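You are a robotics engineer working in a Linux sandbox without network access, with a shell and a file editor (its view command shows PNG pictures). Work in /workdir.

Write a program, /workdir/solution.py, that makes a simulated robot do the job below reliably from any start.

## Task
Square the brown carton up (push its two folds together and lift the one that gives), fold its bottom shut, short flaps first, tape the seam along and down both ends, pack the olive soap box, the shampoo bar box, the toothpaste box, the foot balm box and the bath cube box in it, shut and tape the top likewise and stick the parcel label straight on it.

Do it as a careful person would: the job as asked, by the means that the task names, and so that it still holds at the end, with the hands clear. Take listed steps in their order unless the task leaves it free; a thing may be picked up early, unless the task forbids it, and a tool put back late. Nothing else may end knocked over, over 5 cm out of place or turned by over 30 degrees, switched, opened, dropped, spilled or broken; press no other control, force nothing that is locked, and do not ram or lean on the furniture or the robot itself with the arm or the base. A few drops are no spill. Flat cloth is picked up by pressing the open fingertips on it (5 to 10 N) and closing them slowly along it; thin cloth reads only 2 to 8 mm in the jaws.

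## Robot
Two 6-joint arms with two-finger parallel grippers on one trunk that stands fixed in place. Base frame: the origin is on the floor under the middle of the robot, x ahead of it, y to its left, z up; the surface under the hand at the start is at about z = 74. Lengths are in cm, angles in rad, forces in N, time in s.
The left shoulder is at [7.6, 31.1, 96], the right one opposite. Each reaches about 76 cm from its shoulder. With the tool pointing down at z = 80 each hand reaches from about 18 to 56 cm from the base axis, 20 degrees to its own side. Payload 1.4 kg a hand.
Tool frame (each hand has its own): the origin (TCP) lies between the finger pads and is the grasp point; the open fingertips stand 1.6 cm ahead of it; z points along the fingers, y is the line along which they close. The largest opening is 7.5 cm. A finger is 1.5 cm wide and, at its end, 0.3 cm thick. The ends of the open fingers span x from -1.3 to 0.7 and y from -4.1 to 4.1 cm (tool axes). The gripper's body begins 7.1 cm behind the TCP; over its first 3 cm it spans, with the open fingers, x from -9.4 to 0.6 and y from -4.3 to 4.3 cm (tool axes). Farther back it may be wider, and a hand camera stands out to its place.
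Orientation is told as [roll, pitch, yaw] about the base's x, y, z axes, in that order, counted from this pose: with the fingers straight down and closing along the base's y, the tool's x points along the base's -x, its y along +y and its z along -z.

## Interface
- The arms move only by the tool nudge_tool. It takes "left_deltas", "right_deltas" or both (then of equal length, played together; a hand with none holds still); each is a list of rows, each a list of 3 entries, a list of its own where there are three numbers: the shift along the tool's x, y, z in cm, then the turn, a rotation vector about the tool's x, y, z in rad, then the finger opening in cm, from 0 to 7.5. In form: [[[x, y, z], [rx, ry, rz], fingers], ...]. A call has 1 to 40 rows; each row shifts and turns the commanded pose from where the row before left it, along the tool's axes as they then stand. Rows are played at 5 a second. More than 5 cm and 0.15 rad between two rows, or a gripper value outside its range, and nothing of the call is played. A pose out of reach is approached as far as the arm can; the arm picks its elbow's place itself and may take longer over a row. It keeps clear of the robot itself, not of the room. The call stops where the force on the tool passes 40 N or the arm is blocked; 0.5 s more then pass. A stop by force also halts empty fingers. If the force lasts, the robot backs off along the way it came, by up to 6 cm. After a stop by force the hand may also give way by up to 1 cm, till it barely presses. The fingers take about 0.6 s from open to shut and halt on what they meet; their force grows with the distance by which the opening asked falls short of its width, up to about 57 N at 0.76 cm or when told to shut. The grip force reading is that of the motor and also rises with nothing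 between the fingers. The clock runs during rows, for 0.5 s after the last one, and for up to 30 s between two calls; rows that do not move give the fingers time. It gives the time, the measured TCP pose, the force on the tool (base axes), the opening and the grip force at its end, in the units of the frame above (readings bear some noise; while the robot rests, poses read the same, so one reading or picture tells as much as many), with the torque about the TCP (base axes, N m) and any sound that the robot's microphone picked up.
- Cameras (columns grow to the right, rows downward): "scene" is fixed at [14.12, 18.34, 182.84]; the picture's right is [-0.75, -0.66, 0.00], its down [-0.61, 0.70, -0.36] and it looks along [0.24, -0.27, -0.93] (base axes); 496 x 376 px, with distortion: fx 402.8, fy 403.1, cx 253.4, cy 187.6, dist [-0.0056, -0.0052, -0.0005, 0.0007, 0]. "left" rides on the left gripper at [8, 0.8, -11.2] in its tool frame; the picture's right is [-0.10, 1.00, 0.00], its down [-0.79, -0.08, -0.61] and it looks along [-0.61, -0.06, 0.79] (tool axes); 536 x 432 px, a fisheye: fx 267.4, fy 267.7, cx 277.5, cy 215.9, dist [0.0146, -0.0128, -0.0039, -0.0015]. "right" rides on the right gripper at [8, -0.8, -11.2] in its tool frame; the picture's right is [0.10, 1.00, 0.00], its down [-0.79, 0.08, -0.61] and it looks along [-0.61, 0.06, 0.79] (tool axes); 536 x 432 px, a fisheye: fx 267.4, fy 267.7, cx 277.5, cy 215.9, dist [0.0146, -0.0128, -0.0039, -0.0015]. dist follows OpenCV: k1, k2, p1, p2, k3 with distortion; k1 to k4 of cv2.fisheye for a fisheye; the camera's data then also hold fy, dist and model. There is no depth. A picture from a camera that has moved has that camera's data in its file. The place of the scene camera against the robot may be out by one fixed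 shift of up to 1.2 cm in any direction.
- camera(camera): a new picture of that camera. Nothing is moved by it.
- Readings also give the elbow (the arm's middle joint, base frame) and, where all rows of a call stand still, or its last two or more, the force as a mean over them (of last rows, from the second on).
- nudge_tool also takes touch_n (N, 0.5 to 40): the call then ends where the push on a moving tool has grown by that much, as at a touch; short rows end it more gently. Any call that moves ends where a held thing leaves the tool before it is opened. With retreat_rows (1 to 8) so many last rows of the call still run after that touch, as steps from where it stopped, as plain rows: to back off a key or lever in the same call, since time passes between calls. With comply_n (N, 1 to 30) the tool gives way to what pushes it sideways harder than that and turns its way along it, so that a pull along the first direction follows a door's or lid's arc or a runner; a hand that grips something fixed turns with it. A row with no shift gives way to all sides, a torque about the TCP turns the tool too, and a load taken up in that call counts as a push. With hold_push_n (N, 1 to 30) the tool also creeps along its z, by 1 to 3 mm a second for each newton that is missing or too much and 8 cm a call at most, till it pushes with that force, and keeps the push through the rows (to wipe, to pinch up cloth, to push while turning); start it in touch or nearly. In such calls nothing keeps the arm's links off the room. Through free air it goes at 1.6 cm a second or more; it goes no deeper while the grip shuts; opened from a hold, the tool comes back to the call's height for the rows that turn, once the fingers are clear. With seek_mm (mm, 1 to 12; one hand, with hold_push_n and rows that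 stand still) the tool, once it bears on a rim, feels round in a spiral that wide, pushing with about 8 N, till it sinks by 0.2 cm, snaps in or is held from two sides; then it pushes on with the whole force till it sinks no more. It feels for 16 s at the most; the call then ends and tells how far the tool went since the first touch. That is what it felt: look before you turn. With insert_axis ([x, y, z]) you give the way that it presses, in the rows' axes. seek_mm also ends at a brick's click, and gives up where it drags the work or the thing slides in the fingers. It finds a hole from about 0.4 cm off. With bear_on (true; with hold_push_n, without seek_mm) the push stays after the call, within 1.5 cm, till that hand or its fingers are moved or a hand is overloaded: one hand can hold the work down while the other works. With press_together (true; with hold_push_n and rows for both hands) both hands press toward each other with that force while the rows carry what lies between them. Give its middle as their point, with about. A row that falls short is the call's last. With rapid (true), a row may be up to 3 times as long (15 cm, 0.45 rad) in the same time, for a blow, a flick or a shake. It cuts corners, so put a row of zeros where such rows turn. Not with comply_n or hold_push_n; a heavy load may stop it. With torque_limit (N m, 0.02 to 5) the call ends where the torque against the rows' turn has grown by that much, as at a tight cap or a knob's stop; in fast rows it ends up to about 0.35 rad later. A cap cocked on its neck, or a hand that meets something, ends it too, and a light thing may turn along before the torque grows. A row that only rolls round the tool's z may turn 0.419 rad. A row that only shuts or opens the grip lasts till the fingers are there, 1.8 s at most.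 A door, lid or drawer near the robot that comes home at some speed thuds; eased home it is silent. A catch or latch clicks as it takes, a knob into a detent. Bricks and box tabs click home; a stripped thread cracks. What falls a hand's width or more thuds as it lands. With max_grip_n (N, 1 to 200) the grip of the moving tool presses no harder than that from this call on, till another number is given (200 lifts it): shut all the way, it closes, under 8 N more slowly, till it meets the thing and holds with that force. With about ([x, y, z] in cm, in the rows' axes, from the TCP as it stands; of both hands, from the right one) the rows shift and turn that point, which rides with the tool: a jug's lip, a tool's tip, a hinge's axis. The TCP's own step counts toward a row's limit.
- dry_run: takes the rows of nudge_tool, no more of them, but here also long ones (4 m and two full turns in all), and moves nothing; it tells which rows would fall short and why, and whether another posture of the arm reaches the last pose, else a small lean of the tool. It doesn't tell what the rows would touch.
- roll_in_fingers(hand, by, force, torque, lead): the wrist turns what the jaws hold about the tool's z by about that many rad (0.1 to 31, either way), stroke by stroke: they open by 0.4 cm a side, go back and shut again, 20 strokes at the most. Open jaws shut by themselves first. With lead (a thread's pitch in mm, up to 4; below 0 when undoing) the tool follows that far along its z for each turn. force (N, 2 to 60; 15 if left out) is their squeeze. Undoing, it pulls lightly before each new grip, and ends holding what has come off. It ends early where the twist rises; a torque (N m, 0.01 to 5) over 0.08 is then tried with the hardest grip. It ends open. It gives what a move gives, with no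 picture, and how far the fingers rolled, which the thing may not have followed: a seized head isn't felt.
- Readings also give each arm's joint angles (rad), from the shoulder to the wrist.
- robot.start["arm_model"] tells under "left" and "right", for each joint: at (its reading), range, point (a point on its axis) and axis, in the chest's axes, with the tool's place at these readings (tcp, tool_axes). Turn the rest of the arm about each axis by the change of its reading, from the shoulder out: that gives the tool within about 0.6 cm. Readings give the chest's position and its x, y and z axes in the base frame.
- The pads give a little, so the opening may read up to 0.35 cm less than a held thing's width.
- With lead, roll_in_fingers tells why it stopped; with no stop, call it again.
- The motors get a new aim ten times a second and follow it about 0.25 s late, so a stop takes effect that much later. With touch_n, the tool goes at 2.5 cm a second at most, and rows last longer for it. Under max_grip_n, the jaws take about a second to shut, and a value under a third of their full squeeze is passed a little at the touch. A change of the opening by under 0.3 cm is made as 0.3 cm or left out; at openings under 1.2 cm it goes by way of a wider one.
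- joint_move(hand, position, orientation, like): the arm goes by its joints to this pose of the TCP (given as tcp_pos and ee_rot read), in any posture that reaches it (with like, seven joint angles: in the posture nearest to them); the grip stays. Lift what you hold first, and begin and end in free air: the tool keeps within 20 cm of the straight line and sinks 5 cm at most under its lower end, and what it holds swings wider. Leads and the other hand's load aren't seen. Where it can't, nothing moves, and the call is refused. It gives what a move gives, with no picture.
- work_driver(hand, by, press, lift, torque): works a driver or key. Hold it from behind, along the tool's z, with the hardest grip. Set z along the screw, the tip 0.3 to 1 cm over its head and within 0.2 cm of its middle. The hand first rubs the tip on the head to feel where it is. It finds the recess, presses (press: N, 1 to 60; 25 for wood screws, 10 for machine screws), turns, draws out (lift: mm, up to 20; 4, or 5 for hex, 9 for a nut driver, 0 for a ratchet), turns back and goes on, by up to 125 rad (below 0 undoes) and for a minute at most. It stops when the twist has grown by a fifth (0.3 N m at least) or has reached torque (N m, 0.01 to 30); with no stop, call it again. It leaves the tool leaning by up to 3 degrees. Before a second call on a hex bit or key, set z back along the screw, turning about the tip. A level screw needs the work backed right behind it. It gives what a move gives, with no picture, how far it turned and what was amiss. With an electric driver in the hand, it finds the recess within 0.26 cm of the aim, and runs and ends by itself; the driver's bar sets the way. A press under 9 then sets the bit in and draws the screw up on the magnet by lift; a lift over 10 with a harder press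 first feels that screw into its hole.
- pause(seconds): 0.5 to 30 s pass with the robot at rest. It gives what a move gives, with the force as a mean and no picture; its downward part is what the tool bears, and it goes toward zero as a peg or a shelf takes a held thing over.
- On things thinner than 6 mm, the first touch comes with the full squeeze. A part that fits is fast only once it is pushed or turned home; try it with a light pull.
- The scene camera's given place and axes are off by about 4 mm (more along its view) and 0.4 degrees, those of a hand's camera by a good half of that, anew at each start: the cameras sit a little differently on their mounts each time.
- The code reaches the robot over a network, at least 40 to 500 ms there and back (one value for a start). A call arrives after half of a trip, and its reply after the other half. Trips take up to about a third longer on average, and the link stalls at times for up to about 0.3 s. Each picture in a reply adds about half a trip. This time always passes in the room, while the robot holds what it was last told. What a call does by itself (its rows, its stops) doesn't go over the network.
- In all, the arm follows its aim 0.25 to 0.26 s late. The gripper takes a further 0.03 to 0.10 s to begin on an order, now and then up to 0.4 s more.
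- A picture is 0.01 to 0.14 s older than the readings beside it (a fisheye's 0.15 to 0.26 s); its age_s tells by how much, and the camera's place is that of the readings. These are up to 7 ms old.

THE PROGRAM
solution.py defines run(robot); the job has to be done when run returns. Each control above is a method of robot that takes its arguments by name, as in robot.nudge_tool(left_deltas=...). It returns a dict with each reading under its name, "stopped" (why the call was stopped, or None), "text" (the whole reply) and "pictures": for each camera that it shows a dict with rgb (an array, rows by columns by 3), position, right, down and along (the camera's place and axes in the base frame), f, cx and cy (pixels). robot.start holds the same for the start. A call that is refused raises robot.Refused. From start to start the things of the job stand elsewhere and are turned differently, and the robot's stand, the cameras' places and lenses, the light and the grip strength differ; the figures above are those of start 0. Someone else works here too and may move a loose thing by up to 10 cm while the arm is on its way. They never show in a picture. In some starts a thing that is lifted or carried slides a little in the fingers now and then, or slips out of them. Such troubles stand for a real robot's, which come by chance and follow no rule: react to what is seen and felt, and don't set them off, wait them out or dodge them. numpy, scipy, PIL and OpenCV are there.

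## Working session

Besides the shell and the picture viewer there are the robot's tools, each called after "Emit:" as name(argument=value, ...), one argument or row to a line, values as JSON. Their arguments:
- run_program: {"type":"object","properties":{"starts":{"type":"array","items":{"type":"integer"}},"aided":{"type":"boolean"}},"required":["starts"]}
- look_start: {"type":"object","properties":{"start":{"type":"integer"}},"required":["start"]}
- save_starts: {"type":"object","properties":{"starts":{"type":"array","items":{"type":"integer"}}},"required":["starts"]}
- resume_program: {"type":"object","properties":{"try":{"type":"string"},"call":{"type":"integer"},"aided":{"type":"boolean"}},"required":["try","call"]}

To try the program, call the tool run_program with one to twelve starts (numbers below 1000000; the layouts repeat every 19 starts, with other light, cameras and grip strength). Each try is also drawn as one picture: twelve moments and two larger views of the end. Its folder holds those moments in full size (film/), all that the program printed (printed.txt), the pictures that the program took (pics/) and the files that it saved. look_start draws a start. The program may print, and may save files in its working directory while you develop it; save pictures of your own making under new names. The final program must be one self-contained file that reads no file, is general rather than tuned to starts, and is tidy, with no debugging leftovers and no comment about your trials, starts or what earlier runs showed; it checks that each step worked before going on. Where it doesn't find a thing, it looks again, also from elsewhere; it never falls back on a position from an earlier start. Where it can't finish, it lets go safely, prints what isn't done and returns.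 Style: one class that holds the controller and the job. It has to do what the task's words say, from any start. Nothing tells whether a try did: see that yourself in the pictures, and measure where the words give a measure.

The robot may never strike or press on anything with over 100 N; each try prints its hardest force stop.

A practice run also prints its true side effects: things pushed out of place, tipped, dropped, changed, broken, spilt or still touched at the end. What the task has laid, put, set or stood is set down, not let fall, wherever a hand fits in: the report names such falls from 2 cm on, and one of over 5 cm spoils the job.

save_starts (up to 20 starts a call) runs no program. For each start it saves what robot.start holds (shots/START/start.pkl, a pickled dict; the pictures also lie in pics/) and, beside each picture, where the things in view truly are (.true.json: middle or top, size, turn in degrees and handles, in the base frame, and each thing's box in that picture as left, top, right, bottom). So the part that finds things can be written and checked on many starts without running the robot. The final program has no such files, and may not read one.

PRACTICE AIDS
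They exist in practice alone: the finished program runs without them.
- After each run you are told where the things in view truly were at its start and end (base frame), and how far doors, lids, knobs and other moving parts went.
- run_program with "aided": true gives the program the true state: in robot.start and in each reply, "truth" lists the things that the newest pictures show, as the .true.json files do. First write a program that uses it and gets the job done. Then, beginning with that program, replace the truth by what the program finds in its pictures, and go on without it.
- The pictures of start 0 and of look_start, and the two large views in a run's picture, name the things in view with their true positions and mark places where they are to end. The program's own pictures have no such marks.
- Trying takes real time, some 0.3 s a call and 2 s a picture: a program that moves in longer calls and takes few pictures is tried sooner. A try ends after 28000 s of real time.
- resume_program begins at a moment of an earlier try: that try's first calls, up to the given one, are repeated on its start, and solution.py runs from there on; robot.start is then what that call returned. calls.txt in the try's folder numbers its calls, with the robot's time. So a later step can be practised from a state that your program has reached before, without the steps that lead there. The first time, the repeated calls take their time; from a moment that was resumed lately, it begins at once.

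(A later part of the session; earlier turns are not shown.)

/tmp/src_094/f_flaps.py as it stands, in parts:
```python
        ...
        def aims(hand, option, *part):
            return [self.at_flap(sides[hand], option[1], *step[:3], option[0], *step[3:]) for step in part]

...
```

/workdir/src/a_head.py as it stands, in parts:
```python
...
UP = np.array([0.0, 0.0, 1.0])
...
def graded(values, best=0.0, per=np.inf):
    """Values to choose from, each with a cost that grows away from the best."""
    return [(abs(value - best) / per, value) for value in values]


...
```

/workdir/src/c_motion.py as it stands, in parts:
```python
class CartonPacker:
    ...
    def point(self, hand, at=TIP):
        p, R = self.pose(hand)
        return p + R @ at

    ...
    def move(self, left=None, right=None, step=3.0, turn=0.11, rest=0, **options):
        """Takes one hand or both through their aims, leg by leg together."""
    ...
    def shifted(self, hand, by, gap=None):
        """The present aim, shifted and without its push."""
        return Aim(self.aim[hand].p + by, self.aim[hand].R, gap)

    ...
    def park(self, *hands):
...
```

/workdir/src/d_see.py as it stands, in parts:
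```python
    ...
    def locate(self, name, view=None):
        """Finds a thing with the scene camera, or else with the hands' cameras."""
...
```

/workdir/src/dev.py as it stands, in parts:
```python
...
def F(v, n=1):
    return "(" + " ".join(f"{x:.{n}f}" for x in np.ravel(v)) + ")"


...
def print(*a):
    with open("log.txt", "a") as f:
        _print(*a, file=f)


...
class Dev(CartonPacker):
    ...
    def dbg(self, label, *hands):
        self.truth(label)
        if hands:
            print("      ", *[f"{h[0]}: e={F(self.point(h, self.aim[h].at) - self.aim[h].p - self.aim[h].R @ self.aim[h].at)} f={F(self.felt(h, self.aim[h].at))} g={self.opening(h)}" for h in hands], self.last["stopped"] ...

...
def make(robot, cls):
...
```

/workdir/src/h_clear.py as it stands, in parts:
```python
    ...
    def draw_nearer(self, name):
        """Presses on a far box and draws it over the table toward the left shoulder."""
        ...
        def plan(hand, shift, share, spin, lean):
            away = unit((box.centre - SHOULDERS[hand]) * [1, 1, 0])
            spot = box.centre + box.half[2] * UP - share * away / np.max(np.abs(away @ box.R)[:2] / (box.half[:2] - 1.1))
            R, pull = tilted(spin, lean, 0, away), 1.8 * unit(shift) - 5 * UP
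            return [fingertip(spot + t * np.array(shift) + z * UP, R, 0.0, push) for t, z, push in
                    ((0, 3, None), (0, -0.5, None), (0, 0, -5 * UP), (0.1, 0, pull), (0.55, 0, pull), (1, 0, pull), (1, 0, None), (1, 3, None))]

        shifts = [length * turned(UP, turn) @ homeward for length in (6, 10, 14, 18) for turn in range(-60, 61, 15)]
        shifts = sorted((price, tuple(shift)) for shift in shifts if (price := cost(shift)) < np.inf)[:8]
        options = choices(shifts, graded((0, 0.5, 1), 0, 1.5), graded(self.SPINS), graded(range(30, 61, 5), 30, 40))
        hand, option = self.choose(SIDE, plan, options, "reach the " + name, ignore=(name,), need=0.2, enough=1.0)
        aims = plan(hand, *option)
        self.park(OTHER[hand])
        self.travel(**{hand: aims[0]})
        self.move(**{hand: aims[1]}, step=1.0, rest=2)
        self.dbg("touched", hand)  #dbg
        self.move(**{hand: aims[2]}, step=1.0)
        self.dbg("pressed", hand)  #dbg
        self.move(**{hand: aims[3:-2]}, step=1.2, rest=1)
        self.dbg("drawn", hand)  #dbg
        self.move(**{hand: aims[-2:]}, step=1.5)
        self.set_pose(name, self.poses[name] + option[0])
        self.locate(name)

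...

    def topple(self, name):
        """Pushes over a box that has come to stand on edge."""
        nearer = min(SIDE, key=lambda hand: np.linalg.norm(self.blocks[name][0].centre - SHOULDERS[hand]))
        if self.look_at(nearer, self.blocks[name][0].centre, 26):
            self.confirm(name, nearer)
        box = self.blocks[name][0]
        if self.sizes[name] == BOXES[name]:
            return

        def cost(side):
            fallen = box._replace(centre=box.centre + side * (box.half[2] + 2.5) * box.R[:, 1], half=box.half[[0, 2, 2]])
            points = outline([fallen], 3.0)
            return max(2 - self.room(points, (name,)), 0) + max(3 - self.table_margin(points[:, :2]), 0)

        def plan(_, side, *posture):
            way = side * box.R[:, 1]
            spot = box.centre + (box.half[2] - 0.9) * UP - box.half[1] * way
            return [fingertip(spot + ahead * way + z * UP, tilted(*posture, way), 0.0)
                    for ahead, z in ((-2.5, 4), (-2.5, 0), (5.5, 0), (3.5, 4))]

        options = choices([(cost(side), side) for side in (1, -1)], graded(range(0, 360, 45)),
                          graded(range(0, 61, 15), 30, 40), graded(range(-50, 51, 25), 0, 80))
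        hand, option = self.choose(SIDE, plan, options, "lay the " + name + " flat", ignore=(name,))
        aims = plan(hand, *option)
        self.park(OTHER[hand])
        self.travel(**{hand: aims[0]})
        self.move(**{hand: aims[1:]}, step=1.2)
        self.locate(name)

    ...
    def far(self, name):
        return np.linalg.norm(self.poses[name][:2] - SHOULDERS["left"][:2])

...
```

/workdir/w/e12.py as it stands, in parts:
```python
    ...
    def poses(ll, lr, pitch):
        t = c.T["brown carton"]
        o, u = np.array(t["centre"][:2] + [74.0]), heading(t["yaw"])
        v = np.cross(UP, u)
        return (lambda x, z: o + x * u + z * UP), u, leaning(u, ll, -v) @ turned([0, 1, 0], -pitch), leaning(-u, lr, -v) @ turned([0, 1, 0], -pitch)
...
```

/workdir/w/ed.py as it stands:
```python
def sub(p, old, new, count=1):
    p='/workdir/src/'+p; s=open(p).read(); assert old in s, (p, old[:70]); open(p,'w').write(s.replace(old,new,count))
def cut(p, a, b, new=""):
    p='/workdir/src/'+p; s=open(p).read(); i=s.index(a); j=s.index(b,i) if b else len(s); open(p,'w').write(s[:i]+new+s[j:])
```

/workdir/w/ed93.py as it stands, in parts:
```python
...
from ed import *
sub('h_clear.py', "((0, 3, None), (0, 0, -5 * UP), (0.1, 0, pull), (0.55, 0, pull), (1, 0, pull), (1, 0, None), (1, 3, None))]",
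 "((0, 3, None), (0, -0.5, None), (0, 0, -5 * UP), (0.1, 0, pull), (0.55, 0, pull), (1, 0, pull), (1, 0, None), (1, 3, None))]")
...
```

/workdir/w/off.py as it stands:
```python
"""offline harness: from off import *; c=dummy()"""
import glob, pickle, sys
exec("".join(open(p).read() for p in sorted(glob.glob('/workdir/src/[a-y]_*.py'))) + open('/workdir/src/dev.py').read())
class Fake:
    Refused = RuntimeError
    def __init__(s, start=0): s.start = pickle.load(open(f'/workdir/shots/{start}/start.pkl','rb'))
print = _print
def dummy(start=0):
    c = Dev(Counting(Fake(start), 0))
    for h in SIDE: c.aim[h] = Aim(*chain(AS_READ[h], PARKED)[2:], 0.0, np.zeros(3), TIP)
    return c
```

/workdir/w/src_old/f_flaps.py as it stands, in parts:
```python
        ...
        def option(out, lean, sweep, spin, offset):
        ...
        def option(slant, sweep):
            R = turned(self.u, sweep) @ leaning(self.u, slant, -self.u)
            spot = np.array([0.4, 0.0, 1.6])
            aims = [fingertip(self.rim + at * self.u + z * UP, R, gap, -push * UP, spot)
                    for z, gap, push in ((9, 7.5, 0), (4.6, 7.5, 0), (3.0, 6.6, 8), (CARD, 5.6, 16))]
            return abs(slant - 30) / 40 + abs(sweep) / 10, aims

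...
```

View /workdir/w/m.png

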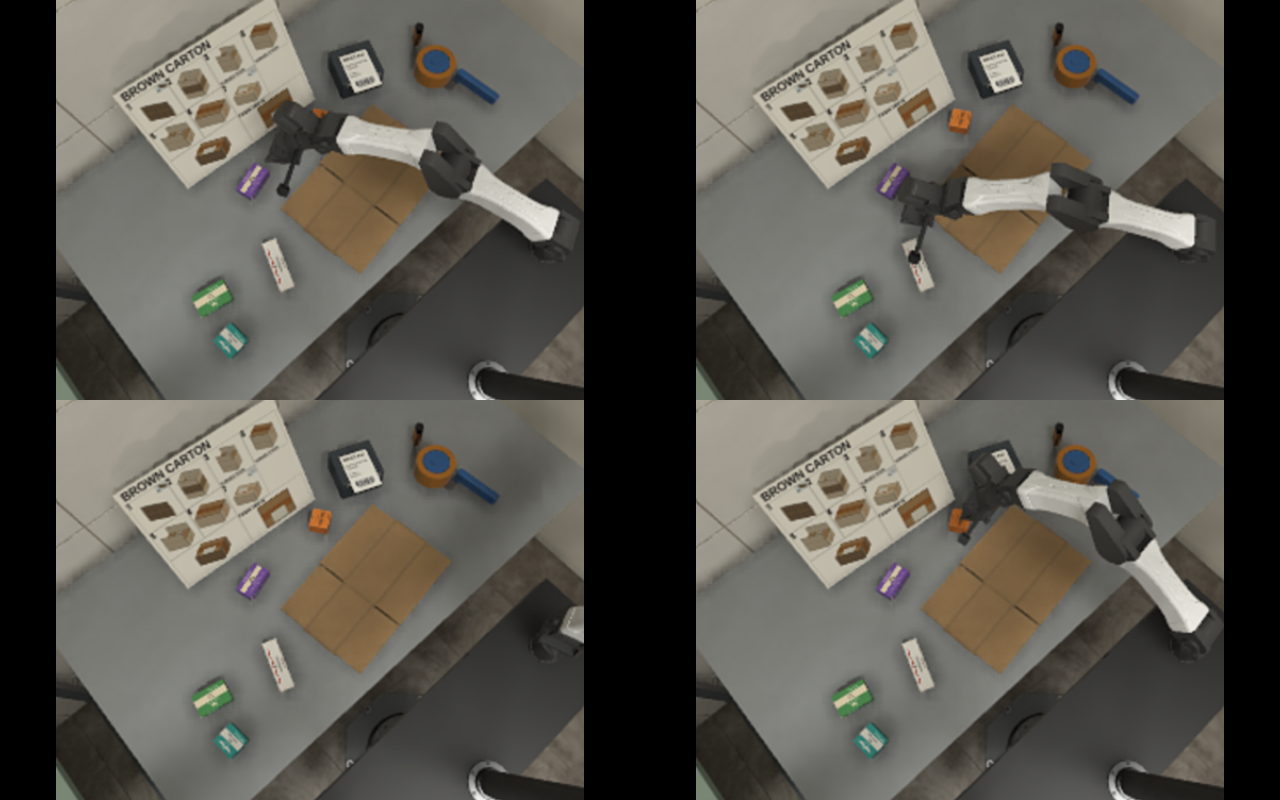

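```bash
cd /workdir; cat > w/ed94.py <<'E'
import sys; sys.path.insert(0,'/workdir/w')
from ed import *
cut('h_clear.py', """        self.move(**{hand: aims[1]}, step=1.0, rest=2)
        self.dbg("touched", hand)  #dbg""", """    def topple(self""", """        self.move(**{hand: aims[1:3]}, step=1.0)
        self.dbg("pressed", hand)  #dbg
        if self.point(hand)[2] > box.centre[2]:
            self.move(**{hand: aims[3:-2]}, step=1.2, rest=1)
            self.poses[name] = self.poses[name] + option[0]
        self.dbg("drawn", hand)  #dbg
        self.move(**{hand: self.shifted(hand, 3 * UP)}, step=1.5)
        self.locate(name)

""")
sub('h_clear.py', "graded(self.SPINS)", "graded((90, 270))")
sub('h_clear.py', "(1, 0, pull), (1, 0, None), (1, 3, None))]", "(1, 0, pull), (1, 3, None))]")
sub('h_clear.py', "self.move(**{hand: aims[3:-2]}, step=1.2, rest=1)", "self.move(**{hand: aims[3:-1]}, step=1.2, rest=1)")
sub('h_clear.py', "self.move(**{hand: self.shifted(hand, 3 * UP)}, step=1.5)", "self.move(**{hand: [self.shifted(hand, z * UP) for z in (0, 3)]}, step=1.5)")
E
w/py ed94.py; cat > w/e53.py <<'E'

def run(robot):
    c, _ = make(robot, Dev)
    for name in ("bath cube box", "bath cube box", "foot balm box", "foot balm box"):
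        print("BEFORE", name, F(c.poses[name]), c.far(name))
        try:
            c.draw_nearer(name)
        except Trouble as t:
            print("TROUBLE", t)
        print("AFTER", name, F(c.poses[name]), c.far(name))
        c.park()
E
python3 build.py w/e53.py runs/095_start317/state_survey.pkl; cat src/d_see.py
```

```text
resume at call (50, 'survey')

    # ---------------------------------------------------------------- seeing

    def look(self, camera):
        """A new picture, with the camera where it is known to be."""
        picture = self.robot.camera(camera=camera)["pictures"][camera]
        balls = []
        for hand in SIDE:
            tool = self.tool_balls(hand, self.opening(hand))
            centres, radii = arm_balls(self.arms[hand], self.read_joints(hand),
                                       tool[tool[:, 0] < 1] if hand == camera else tool)
            balls.append(np.column_stack([centres, radii + (0.25 if hand == camera else 1.5)]))
        view = developed(picture, np.vstack(balls))
        if camera == "scene":
            return view._replace(position=view.position - self.scene_shift)
        (read_p, read_R), (p, R) = chain(AS_READ[camera], self.read_joints(camera))[2:], self.pose(camera)
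        return view._replace(position=p + R @ ((view.position - read_p) @ read_R + self.arms[camera].eye),
                             R=R @ read_R.T @ view.R)

    def screens(self, *but):
        """What may hide a thing or be taken for it."""
        but += CARTON if "flat" in but or "label" in but else ()
        names = ("feeder", "leaflet", "gun", "toothpaste box", "walls", "short flaps", "long flaps")
        return [PLATE] + [block for name in names if name not in but for block in self.blocks.get(name, ())]

    def set_pose(self, name, pose):
        self.poses[name] = np.array(pose, float)
        if name == "flat":
            u = heading(pose[2])
            self.note(on_table(Tube(np.array([*pose[:2], 0.0]), np.column_stack([u, UP, np.cross(u, UP)]), 2.0, False,
                                    (0, 0, 0, 0))))
        else:
            self.blocks[name] = moved(bulk_of(name, self.sizes.get(name)), *pose)

    def refine(self, name, view, pose, wide=1.0, size=None, turn=5.0):
        """Fits a thing's edges to a picture, from this pose on. Tells whether they lie on edges there."""
        size = size or self.sizes.get(name)
        parts = [("white", [SHEET])] if name == "leaflet" else looks_of(name, size)
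        colours, blocks = zip(*((colour, block) for colour, blocks in parts for block in blocks))
        screens = self.screens(name)
        values, rise = [*pose, 0.0], 0.6 if view.lens[3] else 0.01
        for spread in ((0.5 * wide, 0.5 * wide, turn, rise), (0.25 * wide, 0.25 * wide, 0.6 * turn, rise / 2)):
            fit = fit_edges(lambda v: (view, moved(blocks, *v)), colours, values, spread, screens, rounds=3)
            values, pose, support = fit.values, fit.values[:3], fit.support
        self.dbg_found(name, view, F(values[3]), support, pose)  #dbg
        shown = min(in_sight(view, outline(moved(blocks, *pose)), [PLATE]).mean() for _, blocks in parts)
        on_robot = block_distance(BODY[0], np.array([*pose[:2], TABLE + 6])) < -3
        if support < {"leaflet": 0.4, "feeder": 0.5}.get(name, 0.65) or shown < 0.25 or on_robot:
            return False
        if name in self.poses and name not in ("gun", "feeder"):
            period = 90 if size and size[0] < size[1] + 0.5 else 180
            pose[2] = self.poses[name][2] + wrapped(pose[2] - self.poses[name][2], period)
        self.sizes[name] = size
        self.set_pose(name, pose)
        return True

    def find(self, name, view, near=None, reach=16):
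        """Looks for a thing on the table in a picture, all over or near a place. Tells whether it is there."""
        screens, found = self.screens(name), []
        yaws = {"gun": range(-120, 240 if self.tries else 91, 10), "feeder": range(-90, 91, 10), "leaflet": range(-70, 71, 5),
                "flat": range(-175, 0, 5)}.get(name, range(0, 180, 10))
        askew = {"leaflet": 22, "feeder": 75}.get(name, 180)
        middle, reach = ((45, -10), 64) if near is None else (near, reach)
        for k, size in enumerate(stances(name)[:3 if self.tries else 1]):
            parts = looks_of(name, size)
            score, *pose = search(view, parts, np.array(middle, float), reach, yaws, screens, askew)
            if np.hypot(*np.subtract(pose[:2], middle)) > 2:
                score, *pose = search(view, parts, np.array(pose[:2]), 5, yaws, screens, askew)
            if name in self.poses:
                unturned = search(view, parts, np.array(pose[:2]), 5, [self.poses[name][2]], screens, askew)
                score, *pose = unturned if unturned[0] > score - 0.04 else (score, *pose)
            found.append((score - 0.04 * (k > 0), pose, size))
        self.score = max(found)[0]; self.scores = [f[0] for f in found]  #dbg
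        least = {"leaflet": 0.15, "gun": 0.55}.get(name, 0.42 if name in BOXES and not view.lens[3] else 0.28)
        return any(score > least and self.refine(name, view, pose, 4.0 if name == "leaflet" else 1.0, size)
                   for score, pose, size in sorted(found, reverse=True))

    def confirm(self, name, camera, turn=5.0):
        """Takes a last look at a thing before the hand goes for it."""
        before, view = self.poses[name], self.look(camera)
        doubtful = self.tries and name in BOXES
        if not (doubtful and self.find(name, view, before[:2], 12) or self.refine(name, view, before, 1.6, None, turn)
                or self.find(name, view, before[:2], 12)):
            raise Trouble(f"the {name} is not where it was")
        if np.linalg.norm((self.poses[name] - before) * [1, 1, 0.1]) > 4:
            raise Trouble(f"the {name} has been moved")

    def locate(self, name, view=None):
        """Finds a thing with the scene camera, or else with the hands' cameras."""
        if view is None:
            self.park()
            view = self.look("scene")
        if name in self.poses and self.find(name, view, self.poses[name][:2], 12) or self.find(name, view):
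            return
        spots = [(38, -55), (55, -48), (20, -55), (60, -30), (42, -10), (24, 5), (62, 0), (28, 28), (55, 25), (42, 45)]
        likely = self.poses.get(name, (42, 25) if name in BOXES else (44, -48))[:2]
        for spot in sorted([likely, *spots], key=lambda spot: np.hypot(*np.subtract(spot, likely))):
            hand = "left" if spot[1] > 0 else "right"
            if self.look_at(hand, np.array([*spot, TABLE]), 34) and self.find(name, self.look(hand), spot, 22):
                return
        raise Trouble(f"the {name} is not to be seen")

    def look_at(self, hand, target, far, like=(180, 10, 0), face=UP, slant=60):
        """Brings a hand's camera to look at a point on a face of something, at no more than that slant and in a posture
        like the given one. Tells whether there is a way to."""
        sight = heading(25 if face[2] else 39) @ [[0, 0, 1], [-1, 0, 0], [0, 0, 0]]

        def axes(*posture):
            return tilted(*posture, unit((target - SHOULDERS[hand]) * [1, 1, 0]))

        def plan(_, *posture):
            return [fingertip(target - far * axes(*posture) @ sight, axes(*posture), 7.5, None, CAMERA)]

        options = choices(graded(range(0, 360, 30), like[0], 100), graded(range(-30, 61, 15), like[1], 60),
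                          graded(range(-50, 51, 25), like[2], 80))
        options = [(cost, posture) for cost, posture in options if -axes(*posture) @ sight @ face > heading(slant)[0]]
        found = self.ranked(hand, plan, options, need=2.0, enough=4.0)
        if found:
            self.travel(**{hand: found[0][2][0]}, rest=2)
        return bool(found)

    def choose_parking(self):
        """Chooses for each arm the posture at rest in which it hides least of the table from the scene camera."""
        view = self.look("scene")
        grid = np.array([(x, y, TABLE + 5) for x in range(20, 75, 5) for y in range(-60, 46, 5)])

        def worth(hand, q):
            centres, radii = arm_balls(self.arms[hand], q, hand_balls(7.5))
            return in_sight(view._replace(balls=np.column_stack([centres, radii + 2.5])), grid).sum() + 3 * q[0]

        for hand in SIDE:
            postures = [np.array([swing, *PARKED[1:]]) for swing in (PARKED[0], -1.6, -1.95, -2.3)]
            self.parked[hand] = max(postures, key=functools.partial(worth, hand))

    def survey(self):
        """Finds all things, and how the arms and the scene camera are out."""
        self.choose_parking()
        self.park()
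        view = self.look("scene")
        names = ("leaflet", "feeder", "gun", "flat", *BOXES)
        missing = [name for name in names if not self.find(name, view)]
        if "flat" in missing:
            self.locate("flat", view)
        shift = np.zeros(3)
        for hand in SIDE:
            shift[:2] += self.calibrate(hand, [name for name in names if name not in missing and name != "leaflet"]) / 2
            self.park(hand)
        self.shift_scene(shift)
        view = self.look("scene")
        for name in names[1:]:
            self.locate(name, view)
        beyond = self.poses["gun"][:2] + 22 * unit(self.poses["gun"][:2] - self.poses["flat"][:2])
        self.table = table_outline(view, [pose[:2] for pose in (*self.poses.values(), beyond)],
                                   self.poses.get("leaflet", [None])[-1])
        grid = np.array([(x, y, TABLE + 1.5) for x in np.arange(22, 71, 2.5) for y in np.arange(-5, 56, 2.5)])
        self.spots = grid[in_sight(view, grid, [PLATE])]

    def shift_scene(self, shift):
        """Takes the scene camera, and all that was measured against it, to be out by so much."""
        self.scene_shift = self.scene_shift + shift
        for hand in SIDE:
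            self.arms[hand] = self.arms[hand]._replace(shoulder=self.arms[hand].shoulder - shift)
            self.aim[hand] = self.aim[hand]._replace(p=self.aim[hand].p - shift)
        for name, pose in self.poses.items():
            self.set_pose(name, pose - shift)

    def calibrate(self, hand, names):
        """Looks at the things in several postures, and works out how the arm differs from its readings.
        Gives how far from its place the scene camera shows the arm's foot."""
        parts = [(colour, block) for name in names if name != "flat" for colour, blocks in looks_of(name)
                 for block in moved(blocks, *self.poses[name])] + [("card", block) for block in panels(self.carton)]
        colours, blocks = zip(*parts)
        side, sightings, errors = SIDE[hand], [], np.zeros(12)

        def arm_with(values):
            """The arm for errors that are counted in their usual sizes. Its tool is near to where it is read."""
            offsets = np.radians([0, 0.4, 0.6, 0, 0, 0] + values[:6] * [0.8, 0.6, 0.6, 3.5, 1.7, 1.7])
            astray = chain(AS_READ[hand], WORKING + offsets)[2] - chain(AS_READ[hand], WORKING)[2]
            return Arm(side, SHOULDERS[hand] - astray + values[6:9] * [0.9, 1.0, 0.3], offsets, 0.25 * values[9:])

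        def misses(values):
            arm, (q, seen_p, seen_R, weights) = arm_with(values), map(np.array, zip(*sightings))
            p, R = chain(arm, q)[2:]
            off = np.hstack([p + R @ arm.eye - seen_p, np.degrees(rotvec(R @ np.swapaxes(seen_R, 1, 2)))])
            off = np.einsum("nij,nj->ni", weights, off)
            return np.append(values, off / (1 + dot(off, off)[:, None] / 16) ** 0.4)

        middle = np.array([*self.carton.centre[:2], TABLE]) + [0, 6 * side, 0]
        for *like, x, y, far in SIGHTINGS:
            if not self.look_at(hand, middle + [x, side * y, 0], far, like):
                continue
            view, (p, R) = self.look(hand), self.pose(hand)
            p = p + R @ self.arms[hand].eye

            def model(values):
                twist, tcp = cv2.Rodrigues(np.radians(values[3:]))[0], p + values[:3]
                balls = np.column_stack([tcp + (view.balls[:, :3] - p) @ twist.T, view.balls[:, 3]])
                return view._replace(position=tcp + twist @ (view.position - p), R=twist @ view.R, balls=balls), blocks

            fit = fit_edges(model, colours, np.zeros(6), [1.0] * 3 + [3.5] * 3, [PLATE], folds=0.3, rounds=7)
            print("   calibrate", hand, F(fit.values), F(fit.support, 2), fit.count)  #dbg
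            if fit.support > 0.6 and fit.count > 80:
                spread = fit.covariance + np.diag([0.12] * 3 + [0.25] * 3) ** 2
                sightings.append((self.read_joints(hand), p + fit.values[:3],
                                  cv2.Rodrigues(np.radians(fit.values[3:]))[0] @ R, np.linalg.inv(np.linalg.cholesky(spread))))
                errors, q = least_squares(misses, errors).x, self.joints(hand)
                self.arms[hand] = arm_with(errors)
                self.aim[hand] = Aim(*chain(self.arms[hand], q)[2:], self.aim[hand].gap, np.zeros(3), TIP)
        if len(sightings) < 4:
            raise Trouble(f"the {hand} hand's camera does not show the things as they are expected")
        print("   offsets", F(errors), "misses", F(np.linalg.norm(misses(errors)[12:].reshape(-1, 6), axis=1)))  #dbg
        return errors[6:8] * [0.9, 1.0]

    def carton_evidence(self):
        """A new picture of the scene camera, what may hide the carton in it, and where it shows the carton."""
        view, screens = self.look("scene"), self.screens(*CARTON, "toothpaste box")
        boxes = [block for name in BOXES if name not in self.packed for block in self.blocks.get(name, ())]
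        evidence = card_evidence(view, screens + boxes)
        if self.carton.shut:
            evidence[ndimage.binary_fill_holes(evidence > 0) & (evidence < 0)] = 0
        return view, screens, evidence

    def approach(self, **aims):
        """Takes hands to the carton, and makes sure that it is still there."""
        self.travel(**aims)
        view, _, evidence = self.carton_evidence()
        here, (best, tube) = match_carton(view, evidence, self.carton, 1.5)[0], match_carton(view, evidence, self.carton, 12)
        print("      still", F([best / max(here, 1), np.linalg.norm(tube.centre - self.carton.centre)], 2))  #dbg
        if best > 1.15 * here and np.linalg.norm(tube.centre - self.carton.centre) > 3:
            raise Trouble("the carton has been moved")

    def see_carton(self, *others):
        """Finds the carton about where it is taken to be or farther off, as it is taken to be or in another shape.
        Its flaps show too poorly from above to be judged by the picture. Gives the picture."""
        self.park()
        view, screens, evidence = self.carton_evidence()
        found, expected = [], self.carton
        for turns, reach, doubt in ((range(-12, 13, 4), 6, 0.0), (range(-90, 90, 6), 25, 0.03)):
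            for shape in (expected, *others):
                tube, support = self.fit_carton(view, evidence, screens, shape, turns, reach)
                agreement = self.carton_agrees(view, evidence, tube)
                odd = max(shape.flaps) < 30 and not self.top_agrees(view, tube)
                unlikely = 0.02 * (shape is not expected) + 0.12 * (shape.R[:2, 2] @ expected.R[:2, 2] < -0.5)
                found.append((agreement + 0.25 * support - doubt - unlikely - 0.2 * odd, agreement, support, tube))
            score, agreement, support, tube = max(found, key=lambda f: f[0])
            if agreement > 0.88 and support > 0.6 and score > 1.02:
                break
        self.dbg_carton(view, expected, tube, support, agreement, [f[0] for f in found])  #dbg
        if agreement < 0.8:
            raise Trouble("the carton is not in a shape that can be made out")
        self.note(on_table(tube._replace(flaps=expected.flaps)))
        return view

    @staticmethod
    def carton_agrees(view, evidence, tube):
        """The share of the carton's picture, as seen or as modelled, in which the two agree."""
        mask = shadow_of(view, panels(tube)) > 0
        regions = ndimage.label(ndimage.binary_opening(evidence > 0.1))[0]
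        seen = np.isin(regions, regions[mask]) & (regions > 0)
        hull = cv2.fillConvexPoly(np.uint8(mask), cv2.convexHull(np.int32(project(view, corners(panels(tube))))), 1)
        seen &= mask | (hull == 0)
        mask &= evidence != 0
        return (mask & seen).sum() / max((mask | seen).sum(), 1)

    @staticmethod
    def top_agrees(view, tube):
        """Whether the carton's top shows what it should: a plain wall, the taped bottom or the way in."""
        blocks, upright = panels(tube), round(tube.R[2, 2])
        middle = tube.centre if upright else max(blocks[:4], key=lambda wall: wall.centre[2]).centre
        along, aside = np.meshgrid(np.arange(-8, 8.1), np.arange(-4, 4.1))
        pixels = project(view, [*middle[:2], corners(blocks)[:, 2].max()] + along[..., None] * tube.R[:, 0]
                         + aside[..., None] * np.cross(UP, tube.R[:, 0]))
        tan, light = sampled(view.tint @ unit(TINTS["tape"]), pixels), sampled(view.light, pixels)
        tape, card = (tan > 0.62) & (light > -0.7), (tan > 0.2) & (light > -0.38)
        print('      top', upright, F([np.mean(tape | card), tape.mean()], 2))  #dbg
        shown = 1 if np.mean(tape | card) < 0.7 else -1 if tape.mean() > 0.15 else 0
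        return shown == upright

    @staticmethod
    def fit_carton(view, evidence, screens, shape, turns, reach):
        """The best fit of the carton, turned by any of these angles and shifted by up to `reach`, and its support."""
        def changed(tube, x=0.0, y=0.0, turn=0.0, shear=0.0, *bends):
            return on_table(tube._replace(centre=tube.centre + [x, y, 0], R=turned(UP, turn) @ tube.R, shear=tube.shear + shear,
                                          flaps=tuple(np.add(tube.flaps, bends or 0))))

        loose = not shape.shut and max(shape.flaps) < 60
        shears = [s for s in range(-24, 25, 8) if 0 < shape.shear + s < 140] if loose else [0]
        _, tube = max((match_carton(view, evidence, changed(shape, 0, 0, turn, shear), reach)
                       for turn in turns for shear in shears), key=lambda found: found[0])
        for scale in (1.0, 0.5):
            spread = scale * np.array([0.6, 0.6, 3.0, 5.0 if loose else 2.5 - 2.4 * tube.shut, *[12.0] * 4])
            fit = fit_edges(lambda v: (view, panels(changed(tube, *v))), ["card"] * 12, np.zeros(8), spread, screens, rounds=3)
            tube = changed(tube, *fit.values)
        return tube, fit.support
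```

Emit:
resume_program(
  try="095_start317",
  call=50,
  aided=true,
)

```text
start 317: the program ran to its end; ended at 210 s after 23 calls; force stops 0; side effects: none; picture: runs/100_start317/film.png
truly, at the start (base frame, cm): brown carton middle [44.2, -6.5, 74.2], turned -82.0 degrees; olive soap box middle [48.7, 33.0, 75.5], turned -101.0 degrees; brown carton inside top [39.8, -7.1, 82.3], turned -82.0 degrees; shampoo bar box middle [38.2, 35.6, 75.5], turned -175.0 degrees; toothpaste box middle [44.3, 16.3, 75.5], turned 161.0 degrees; foot balm box middle [66.6, -17.0, 75.8], turned 125.0 degrees; bath cube box middle [66.2, 1.9, 75.6], turned -72.0 degrees; parcel label middle [68.5, -32.9, 81.5], turned -111.0 degrees; brown carton right bottom flap middle [38.5, -27.0, 74.5], turned to -0.0 degrees (shut 90.0, open 0.0); brown carton left bottom flap middle [35.1, -4.3, 74.8], turned to 0.0 degrees (shut 90.0, open 0.0); brown carton back bottom flap middle [37.6, -23.6, 75.1], turned to 0.0 degrees (shut 90.0, open 0.0); brown carton left wall middle [43.7, -3.0, 74.8], turned to 2.0 degrees (shut 90.0, open 0.0); brown carton front bottom flap middle [35.2, -7.8, 74.2], turned to 0.0 degrees (shut 90.0, open 0.0); blue tape gun middle [54.1, -52.8, 76.9], turned 7.0 degrees; brown carton back wall middle [46.6, -22.3, 75.1], turned to 178.0 degrees (shut 90.0, open 0.0); brown carton left top flap middle [52.4, -1.7, 74.8], turned to 0.0 degrees (shut 90.0, open 0.0)
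truly, at the end (base frame, cm): olive soap box middle [48.7, 33.0, 75.5], turned -101.0 degrees; brown carton inside top [39.8, -7.1, 82.3], turned -82.0 degrees; shampoo bar box middle [38.2, 35.6, 75.5], turned -175.0 degrees; toothpaste box middle [44.3, 16.3, 75.5], turned 161.0 degrees; foot balm box middle [62.7, 9.6, 75.8], turned 126.0 degrees; bath cube box middle [56.7, 17.5, 75.6], turned -72.0 degrees; parcel label middle [68.5, -32.9, 81.5], turned -111.0 degrees
truly, parts that move: brown carton right bottom flap turns from 90 (shut) to 0 (open) degrees: -0 at the start, -0 to -0 on the way, -0 at the end; brown carton left bottom flap turns from 90 (shut) to 0 (open) degrees: 0 at the start, 0 to 0 on the way, 0 at the end; brown carton back bottom flap turns from 90 (shut) to 0 (open) degrees: 0 at the start, 0 to 0 on the way, 0 at the end; brown carton left wall turns from 90 (shut) to 0 (open) degrees: 2 at the start, 2 to 2 on the way, 2 at the end; brown carton front bottom flap turns from 90 (shut) to 0 (open) degrees: 0 at the start, 0 to 0 on the way, 0 at the end; brown carton back wall turns from 90 (shut) to 0 (open) degrees: 178 at the start, 178 to 178 on the way, 178 at the end; brown carton left top flap turns from 90 (shut) to 0 (open) degrees: 0 at the start, 0 to 0 on the way, 0 at the end; brown carton front top flap turns from 90 (shut) to 0 (open) degrees: 0 at the start, 0 to 0 on the way, 0 at the end
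```

```bash
cd /workdir; cat w/dry2.py | cut -c1-220; cat w/mc.py | cut -c1-200; cat w/par.sh; grep -n "twist\|grip\[3\]\|loosely" src/[g-y]*.py | cut -c1-160
```

```text
"""planning check with a perfect robot and no pictures: dry2.py layouts 'stage,stage' [-v]"""
from vis import *
from s12 import truth
import time
V='-v' in sys.argv
import off; _print=off._print
if not V: off.print=lambda *a: None
class Perfect:
    Refused=RuntimeError
    def __init__(s,N): s.start=pickle.load(open(f'/workdir/shots/{N}/start.pkl','rb')); s.t=0
    def reply(s):
        c=s.c; d=dict(c.last,stopped=None,text="heard: rip snap",truth=None,time_s=s.t)
        for h in SIDE:
            p,R=chain(AS_READ[h],c.joints(h))[2:]; d[h+"_tcp_pos"]=p; d[h+"_ee_rot"]=Rotation.from_matrix(R@TOOL_DOWN.T).as_euler("xyz"); d[h+"_finger_gap"]=c.aim[h].gap or (c.w if h==c.wh and c.w else 0.2)
        return d
    def nudge_tool(s,**k): s.t+=0.8+0.2*len(k.get("left_deltas") or k.get("right_deltas")); return s.reply()
    def pause(s,seconds): s.t+=seconds; return s.reply()
    def joint_move(s,**k): return s.reply()
class Dry(Dev):
    w,wh=0,None
    def look(s,cam): return s.view
    def refine(s,name,*a,**k): return s.find(name)
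    def find(s,name,*a,**k):
        if name not in s.blocks and name!="flat": s.set_pose(name,s.poses[name])
        return True
    def see_carton(s,*a,**k): s.park(); return s.view
    def approach(s,**k): s.travel(**k)
    def contents(s): s.park(); any(s.look_at("left",s.seam()[0]-7*UP,far,slant=13) for far in (38,42)) or s.acts.append("ANOLOOK"); s.k=getattr(s,'k',0)+1; return np.full((30,40,3),s.k)
    def label_shows(s): s.park(); return 'label' in s.poses
    def lay_label(s): super().lay_label(); s.set_pose('label',[*(s.seam()[0]+3.5*s.carton.R[:,1])[:2],bearing(s.carton.R[:,0])])
    def take_label(s): s.w=0; super().take_label()
    def let_go(s,*a): s.w=0; super().let_go(*a)
    def taped(s): s.dbg_inspect(); return True
    def aim_roller(s): pass
    def dbg_trouble(s,e): raise e
    def dbg_pictures(s): pass
    def pack_all(s):
        for n in PLACES: s.pack_box(n)
    def dbg_label(s,w): pass
    def dbg_packed(s): pass
    def dbg_inspect(s): s.acts.append("see"+"".join(h[0] for h in SIDE if any(s.look_at(h, s.seam()[0] + 12 * SIDE[h]*s.seam()[1] - 4 * UP, far, face=SIDE[h]*s.seam()[1],slant=72.5) for far in (24,20,28)) and not s.park(
    def warn(s,t):
        k=t.split(" ",2)[2]
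        if k not in s.__dict__.setdefault("warned",[]) and not ("box" in k and "put_aside" in k) and not ("feeder" in k and "fetch_label" in k): s.warned.append(k); s.acts.append("["+t[0]+t[t.index(" "):].split("<")[0]+"
    def pick(s,hand,name,grip): s.wh=hand; s.w=s.box_grip(s.blocks[name][0],*grip)[1]; s.acts.append(hand[0]+":"+name[:4]); super().pick(hand,name,grip)
    def take_gun(s,*a): s.wh,s.w="right",2.2; super().take_gun(*a)
    def lay_gun(s,pose,*a): s.acts.append("gun"+F(s.poses["gun"],0)+F(pose,0)); super().lay_gun(pose,*a); s.w=0
    def slide_carton(s,place,yaw): s.acts.append("slide"+F([*place,yaw],0)); super().slide_carton(place,yaw)
    def push_round(s,name):
        b=s.blocks[name][0]; p0=s.poses[name]; super().push_round(name); h=[h for h in SIDE if h in s.moved][0]
        P=[a.p+a.R@TIP for a in s.moved[h]]; turn=2*wrapped(bearing(P[3]-P[2])-bearing(P[2]-P[1]))
        c=P[3]+turned(UP,turn)@(b.centre-P[1]); s.set_pose(name,[*c[:2],p0[2]+turn]); s.acts.append(f"push{h[0]}{name[:4]}{turn:.0f}")
    def move(s,**k):
        if k.get("step")==1.2: s.moved=k
        return super().move(**k)
    def roll(s,*steps,**k):
        a,z=super().roll(*steps,**k)
        return (a,z-3) if len(steps)==1 and len(steps[0])==5 and steps[0][4]==7 and a>12.5 else (a,z)
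LEAF={0:(78,-10,-2),1:(64.7,-5.7,-4),2:(76,6.4,0),3:(67.7,.6,-1),4:(75,-1,2),5:(75.6,-3.7,1),6:(73.8,0,-1),7:(65.3,2.4,-2),8:(64.6,-3.5,-1),9:(69.7,1,1),10:(80,-7.7,0),11:(66.7,9,5),12:(65,0,-6),13:(73.6,1,-4),14:(63,-5,
GUNS={0:(50,-56,-4),1:(36,-44,22),2:(47,-39,10),3:(36,-48.5,22),4:(49,-54,16),5:(48,-47,16),9:(47,-49,12),11:(43,-39,17),12:(36,-44,12),15:(3.9,-55.5,-54),17:(47.6,-48.2,0)}
def world(N):
    r=Perfect(N); c=Dry(Counting(r,0)); r.c=c; c.acts=[]; T=truth(N); c.robot.truth=list(T.values())
    p=r.start['pictures']['scene']; c.view=v=developed(p,balls_at({}))
    for name in ("feeder","gun","flat",*BOXES):
        t=c.true_of(name)
        if name=="gun" and N in GUNS: t=GUNS[N]
        if name=="flat" and t is None: t={11:(36,0,-90),16:(51,0,-79)}[N]
        if t is None: t={"gun":(LEAF[N][0]-28,-47,10),"feeder":(28,-57,-50) if N==15 else (60,-38,0)}.get(name,(36,40,0)); _print("   (no truth for",name,")")
        c.set_pose(name,t)
    c.robot.truth=None
    c.set_pose("leaflet",LEAF[N]); c.calibrate=lambda h,names:np.zeros(2); c.survey()
    c.table=np.float32([(np.array([*LEAF[N][:2],0])+turned(UP,LEAF[N][2])@[x,y,0])[:2] for x,y in ((-51,-85),(24,-85),(24,55),(-51,55))])[:,None]
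    return c
ALL="make_room();open_carton();fold_shut();tape_shut();turn_over();pack_all();fold_shut();tape_shut();return_gun();stick_label()"
if __name__=="__main__":
  for N in eval(sys.argv[1]):
    t0=time.time(); c=world(N)
    try:
        for st in (ALL if sys.argv[2]=="all" else sys.argv[2]).split(";"): eval("c."+st)
        res="ok"
    except Trouble as e: res="TROUBLE "+st+" "+str(e)+" | "+" < ".join(f.name for f in traceback.extract_tb(e.__traceback__)[::-1][:4])
    _print(N,res,*c.acts,f"t={c.last['time_s']:.0f} calls={c.robot.n} cpu={time.time()-t0:.0f}",flush=True)
"""mc.py 'range(a,b)' [stages] : dry runs with jitter of arms, things and carton (seed%19 = layout)"""
from dry2 import *
from off import _print
class Jit(Dry):
    def see_carton(s,*a,**k):
        if s.jit:
            t=s.carton; g=s.rng
            s.note(on_table(t._replace(centre=t.centre+[*g.normal(0,0.9,2),0],R=turned(UP,g.normal(0,2.5))@t.R)))
        s.jit=False
        return super().see_carton()
    def lead_by_flaps(s,*a,**k):
        if k.get("alone"): s.acts.append("ALONE")
        super().lead_by_flaps(*a,**k); s.jit=True
    def stand_up(s,*a): super().stand_up(*a); s.jit=True
    def tip_over(s): super().tip_over(); s.jit=True
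    def shut_long_flaps(s): super().shut_long_flaps(); s.jit=True
    def shut_short_flaps(s,**k): super().shut_short_flaps(**k); s.jit=True
    def tape(s): super().tape(); s.jit=True
    def shove(s,name):
        """the outside move"""
        for _ in range(50):
            by=s.rng.uniform(4,10)*heading(s.rng.uniform(0,360))
            if name=="carton":
                if s.carton.shear<10: name="flat"
                else:
                    t=s.carton._replace(centre=s.carton.centre+by); pts=outline(panels(t))
                    if s.room(pts,CARTON)>1 and pts[:,0].min()>21: s.note(t); s.acts.append("SHOVE carton"+F(by[:2],0)); return
                    continue
            p=s.poses[name]+[*by[:2],s.rng.uniform(-15,15)]
            pts=outline(moved(bulk_of(name),*p))
            if s.room(pts,(name,*CARTON) if name=="flat" else (name,))>1 and pts[:,0].min()>20 and np.hypot(p[0]-6,abs(p[1])-30)<68:
                s.set_pose(name,p); s.acts.append("SHOVE "+name[:4]+F(p,0)); return
def jworld(seed):
    N=seed%19; c=world(N); c.__class__=Jit; c.rng=g=np.random.default_rng(seed); c.jit=False
    for hand,side in SIDE.items():
        v=np.clip(g.normal(size=12),-2,2)
        offsets=np.radians([0,0.4,0.6,0,0,0]+v[:6]*[0.8,0.6,0.6,3.5,1.7,1.7])
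        astray=chain(AS_READ[hand],WORKING+offsets)[2]-chain(AS_READ[hand],WORKING)[2]
        q=c.joints(hand); c.arms[hand]=Arm(side,SHOULDERS[hand]-astray+v[6:9]*[0.3,0.2,0.3],offsets,0*v[9:])
        c.aim[hand]=Aim(*chain(c.arms[hand],q)[2:],c.aim[hand].gap,np.zeros(3),TIP)
    if '-m' in sys.argv:
        def local(M,p): L=LEAF[M]; return np.array([*(turned(UP,-L[2])@[p[0]-L[0],p[1]-L[1],0])[:2],p[2]-L[2]])
        def there(p): L=LEAF[N]; return np.array([*(turned(UP,L[2])@[p[0],p[1],0]+[L[0],L[1],0])[:2],p[2]+L[2]])
        for n in BOXES: del c.blocks[n]
        for n in ("gun","flat","feeder",*BOXES):
            for _ in range(300):
                if n in BOXES:
                    M=int(g.integers(19)); t=truth(M).get(g.choice(list(BOXES)))
                    if not t: continue
                    p=there(local(M,[*t['centre'][:2],0])+[*g.normal(0,2,2),g.uniform(0,180)])
                else: p=c.poses[n]+[*g.normal(0,1.2,2),g.normal(0,4)]
                pts=outline(moved(bulk_of(n),*p))
                if c.room(pts,(n,*CARTON) if n=="flat" else (n,))>(3 if n in BOXES else 0) and (n not in BOXES or pts[:,0].min()>17 and np.hypot(p[0]-6,abs(p[1])-30)<69): c.set_pose(n,p); break
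            else: c.set_pose(n,c.poses[n])
    return c
if __name__=="__main__":
  for seed in eval(sys.argv[1]):
    if seed%19==15 and '-15' not in sys.argv: continue
    t0=time.time(); c=jworld(seed); sts=ALL.split(";"); when=c.rng.integers(2*len(sts)) if '-s' in sys.argv else -1; res="ok"
    for k,st in enumerate(sts):
        if k==when: c.shove(c.rng.choice(["carton","carton","gun"]+[b for b in BOXES if b not in c.packed][:2]))
        try: eval("c."+st)
        except Trouble as e: res="TROUBLE "+st+" "+str(e)+" | "+" < ".join(f.name for f in traceback.extract_tb(e.__traceback__)[::-1][:4]); break
        except Exception: res="CRASH "+traceback.format_exc()[-400:]; break
    _print(seed,seed%19,res,*[a for a in c.acts if a[0] in "SAp" or a[0]=="[" and "robot in" not in a and "box" not in a or a.startswith("see") and a!="seelr"],f"t={c.last['time_s']:.0f} cpu={time.tim
#!/bin/bash
# par.sh 'stages' : dry run on all layouts
cd /workdir/w; export OMP_NUM_THREADS=1 OPENBLAS_NUM_THREADS=1
timeout 570 python3 dry2.py "${2:-list(range(19))}[::2]" "$1" > /tmp/a.txt 2>&1 &
timeout 570 python3 dry2.py "${2:-list(range(19))}[1::2]" "$1" > /tmp/b.txt 2>&1; wait
cat /tmp/a.txt /tmp/b.txt | cut -c1-260 | tail -50
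src/g_boxes.py:5:    def box_grip(box, quarter, pitch, offset, twist=0.0):
src/g_boxes.py:8:        R = turned(UP, twist) @ leaning(x, pitch, x)
src/g_boxes.py:24:    def box_grips(self, name, hand, loosely=False):
src/g_boxes.py:25:        """The ways in which a hand can take a box, the best first; loosely, also near its end or askew."""
src/g_boxes.py:33:        offsets, twists = (-spare, 0, spare), (0,)
src/g_boxes.py:34:        if loosely:
src/g_boxes.py:36:            twists += () if self.tries % 2 else (-15, 15) + (-24, 24) * int(box.half[1] < 2)
src/g_boxes.py:38:                          graded(offsets, 0, 10), graded(twists, 0, 25))
src/g_boxes.py:39:        options = [(cost, grip) for cost, grip in options if not grip[3] or grip[1] >= -50 and abs(grip[2]) <= spare]
src/g_boxes.py:40:        return self.ranked(hand, plan, options, (name,), need=0.2, enough=1.0, count=8 if loosely else len(options))
src/g_boxes.py:54:        if grip[3] and self.opening(hand) > width + 0.2:
src/g_boxes.py:55:            self.move(**{hand: self.box_grip(box, *grip[:3], 2 * grip[3])[0]._replace(gap=0.0)}, rest=1)
src/g_boxes.py:169:            grips = [(-score, option) for score, option, _ in self.box_grips(name, hand, loosely=True)]
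src/h_clear.py:31:            grips = self.box_grips(name, hand, loosely=True) if cramped < 1.7 else []
src/h_clear.py:163:                    self.fetch(name, 68 if must or not self.box_grips(name, "left", loosely=True) else 56)
```

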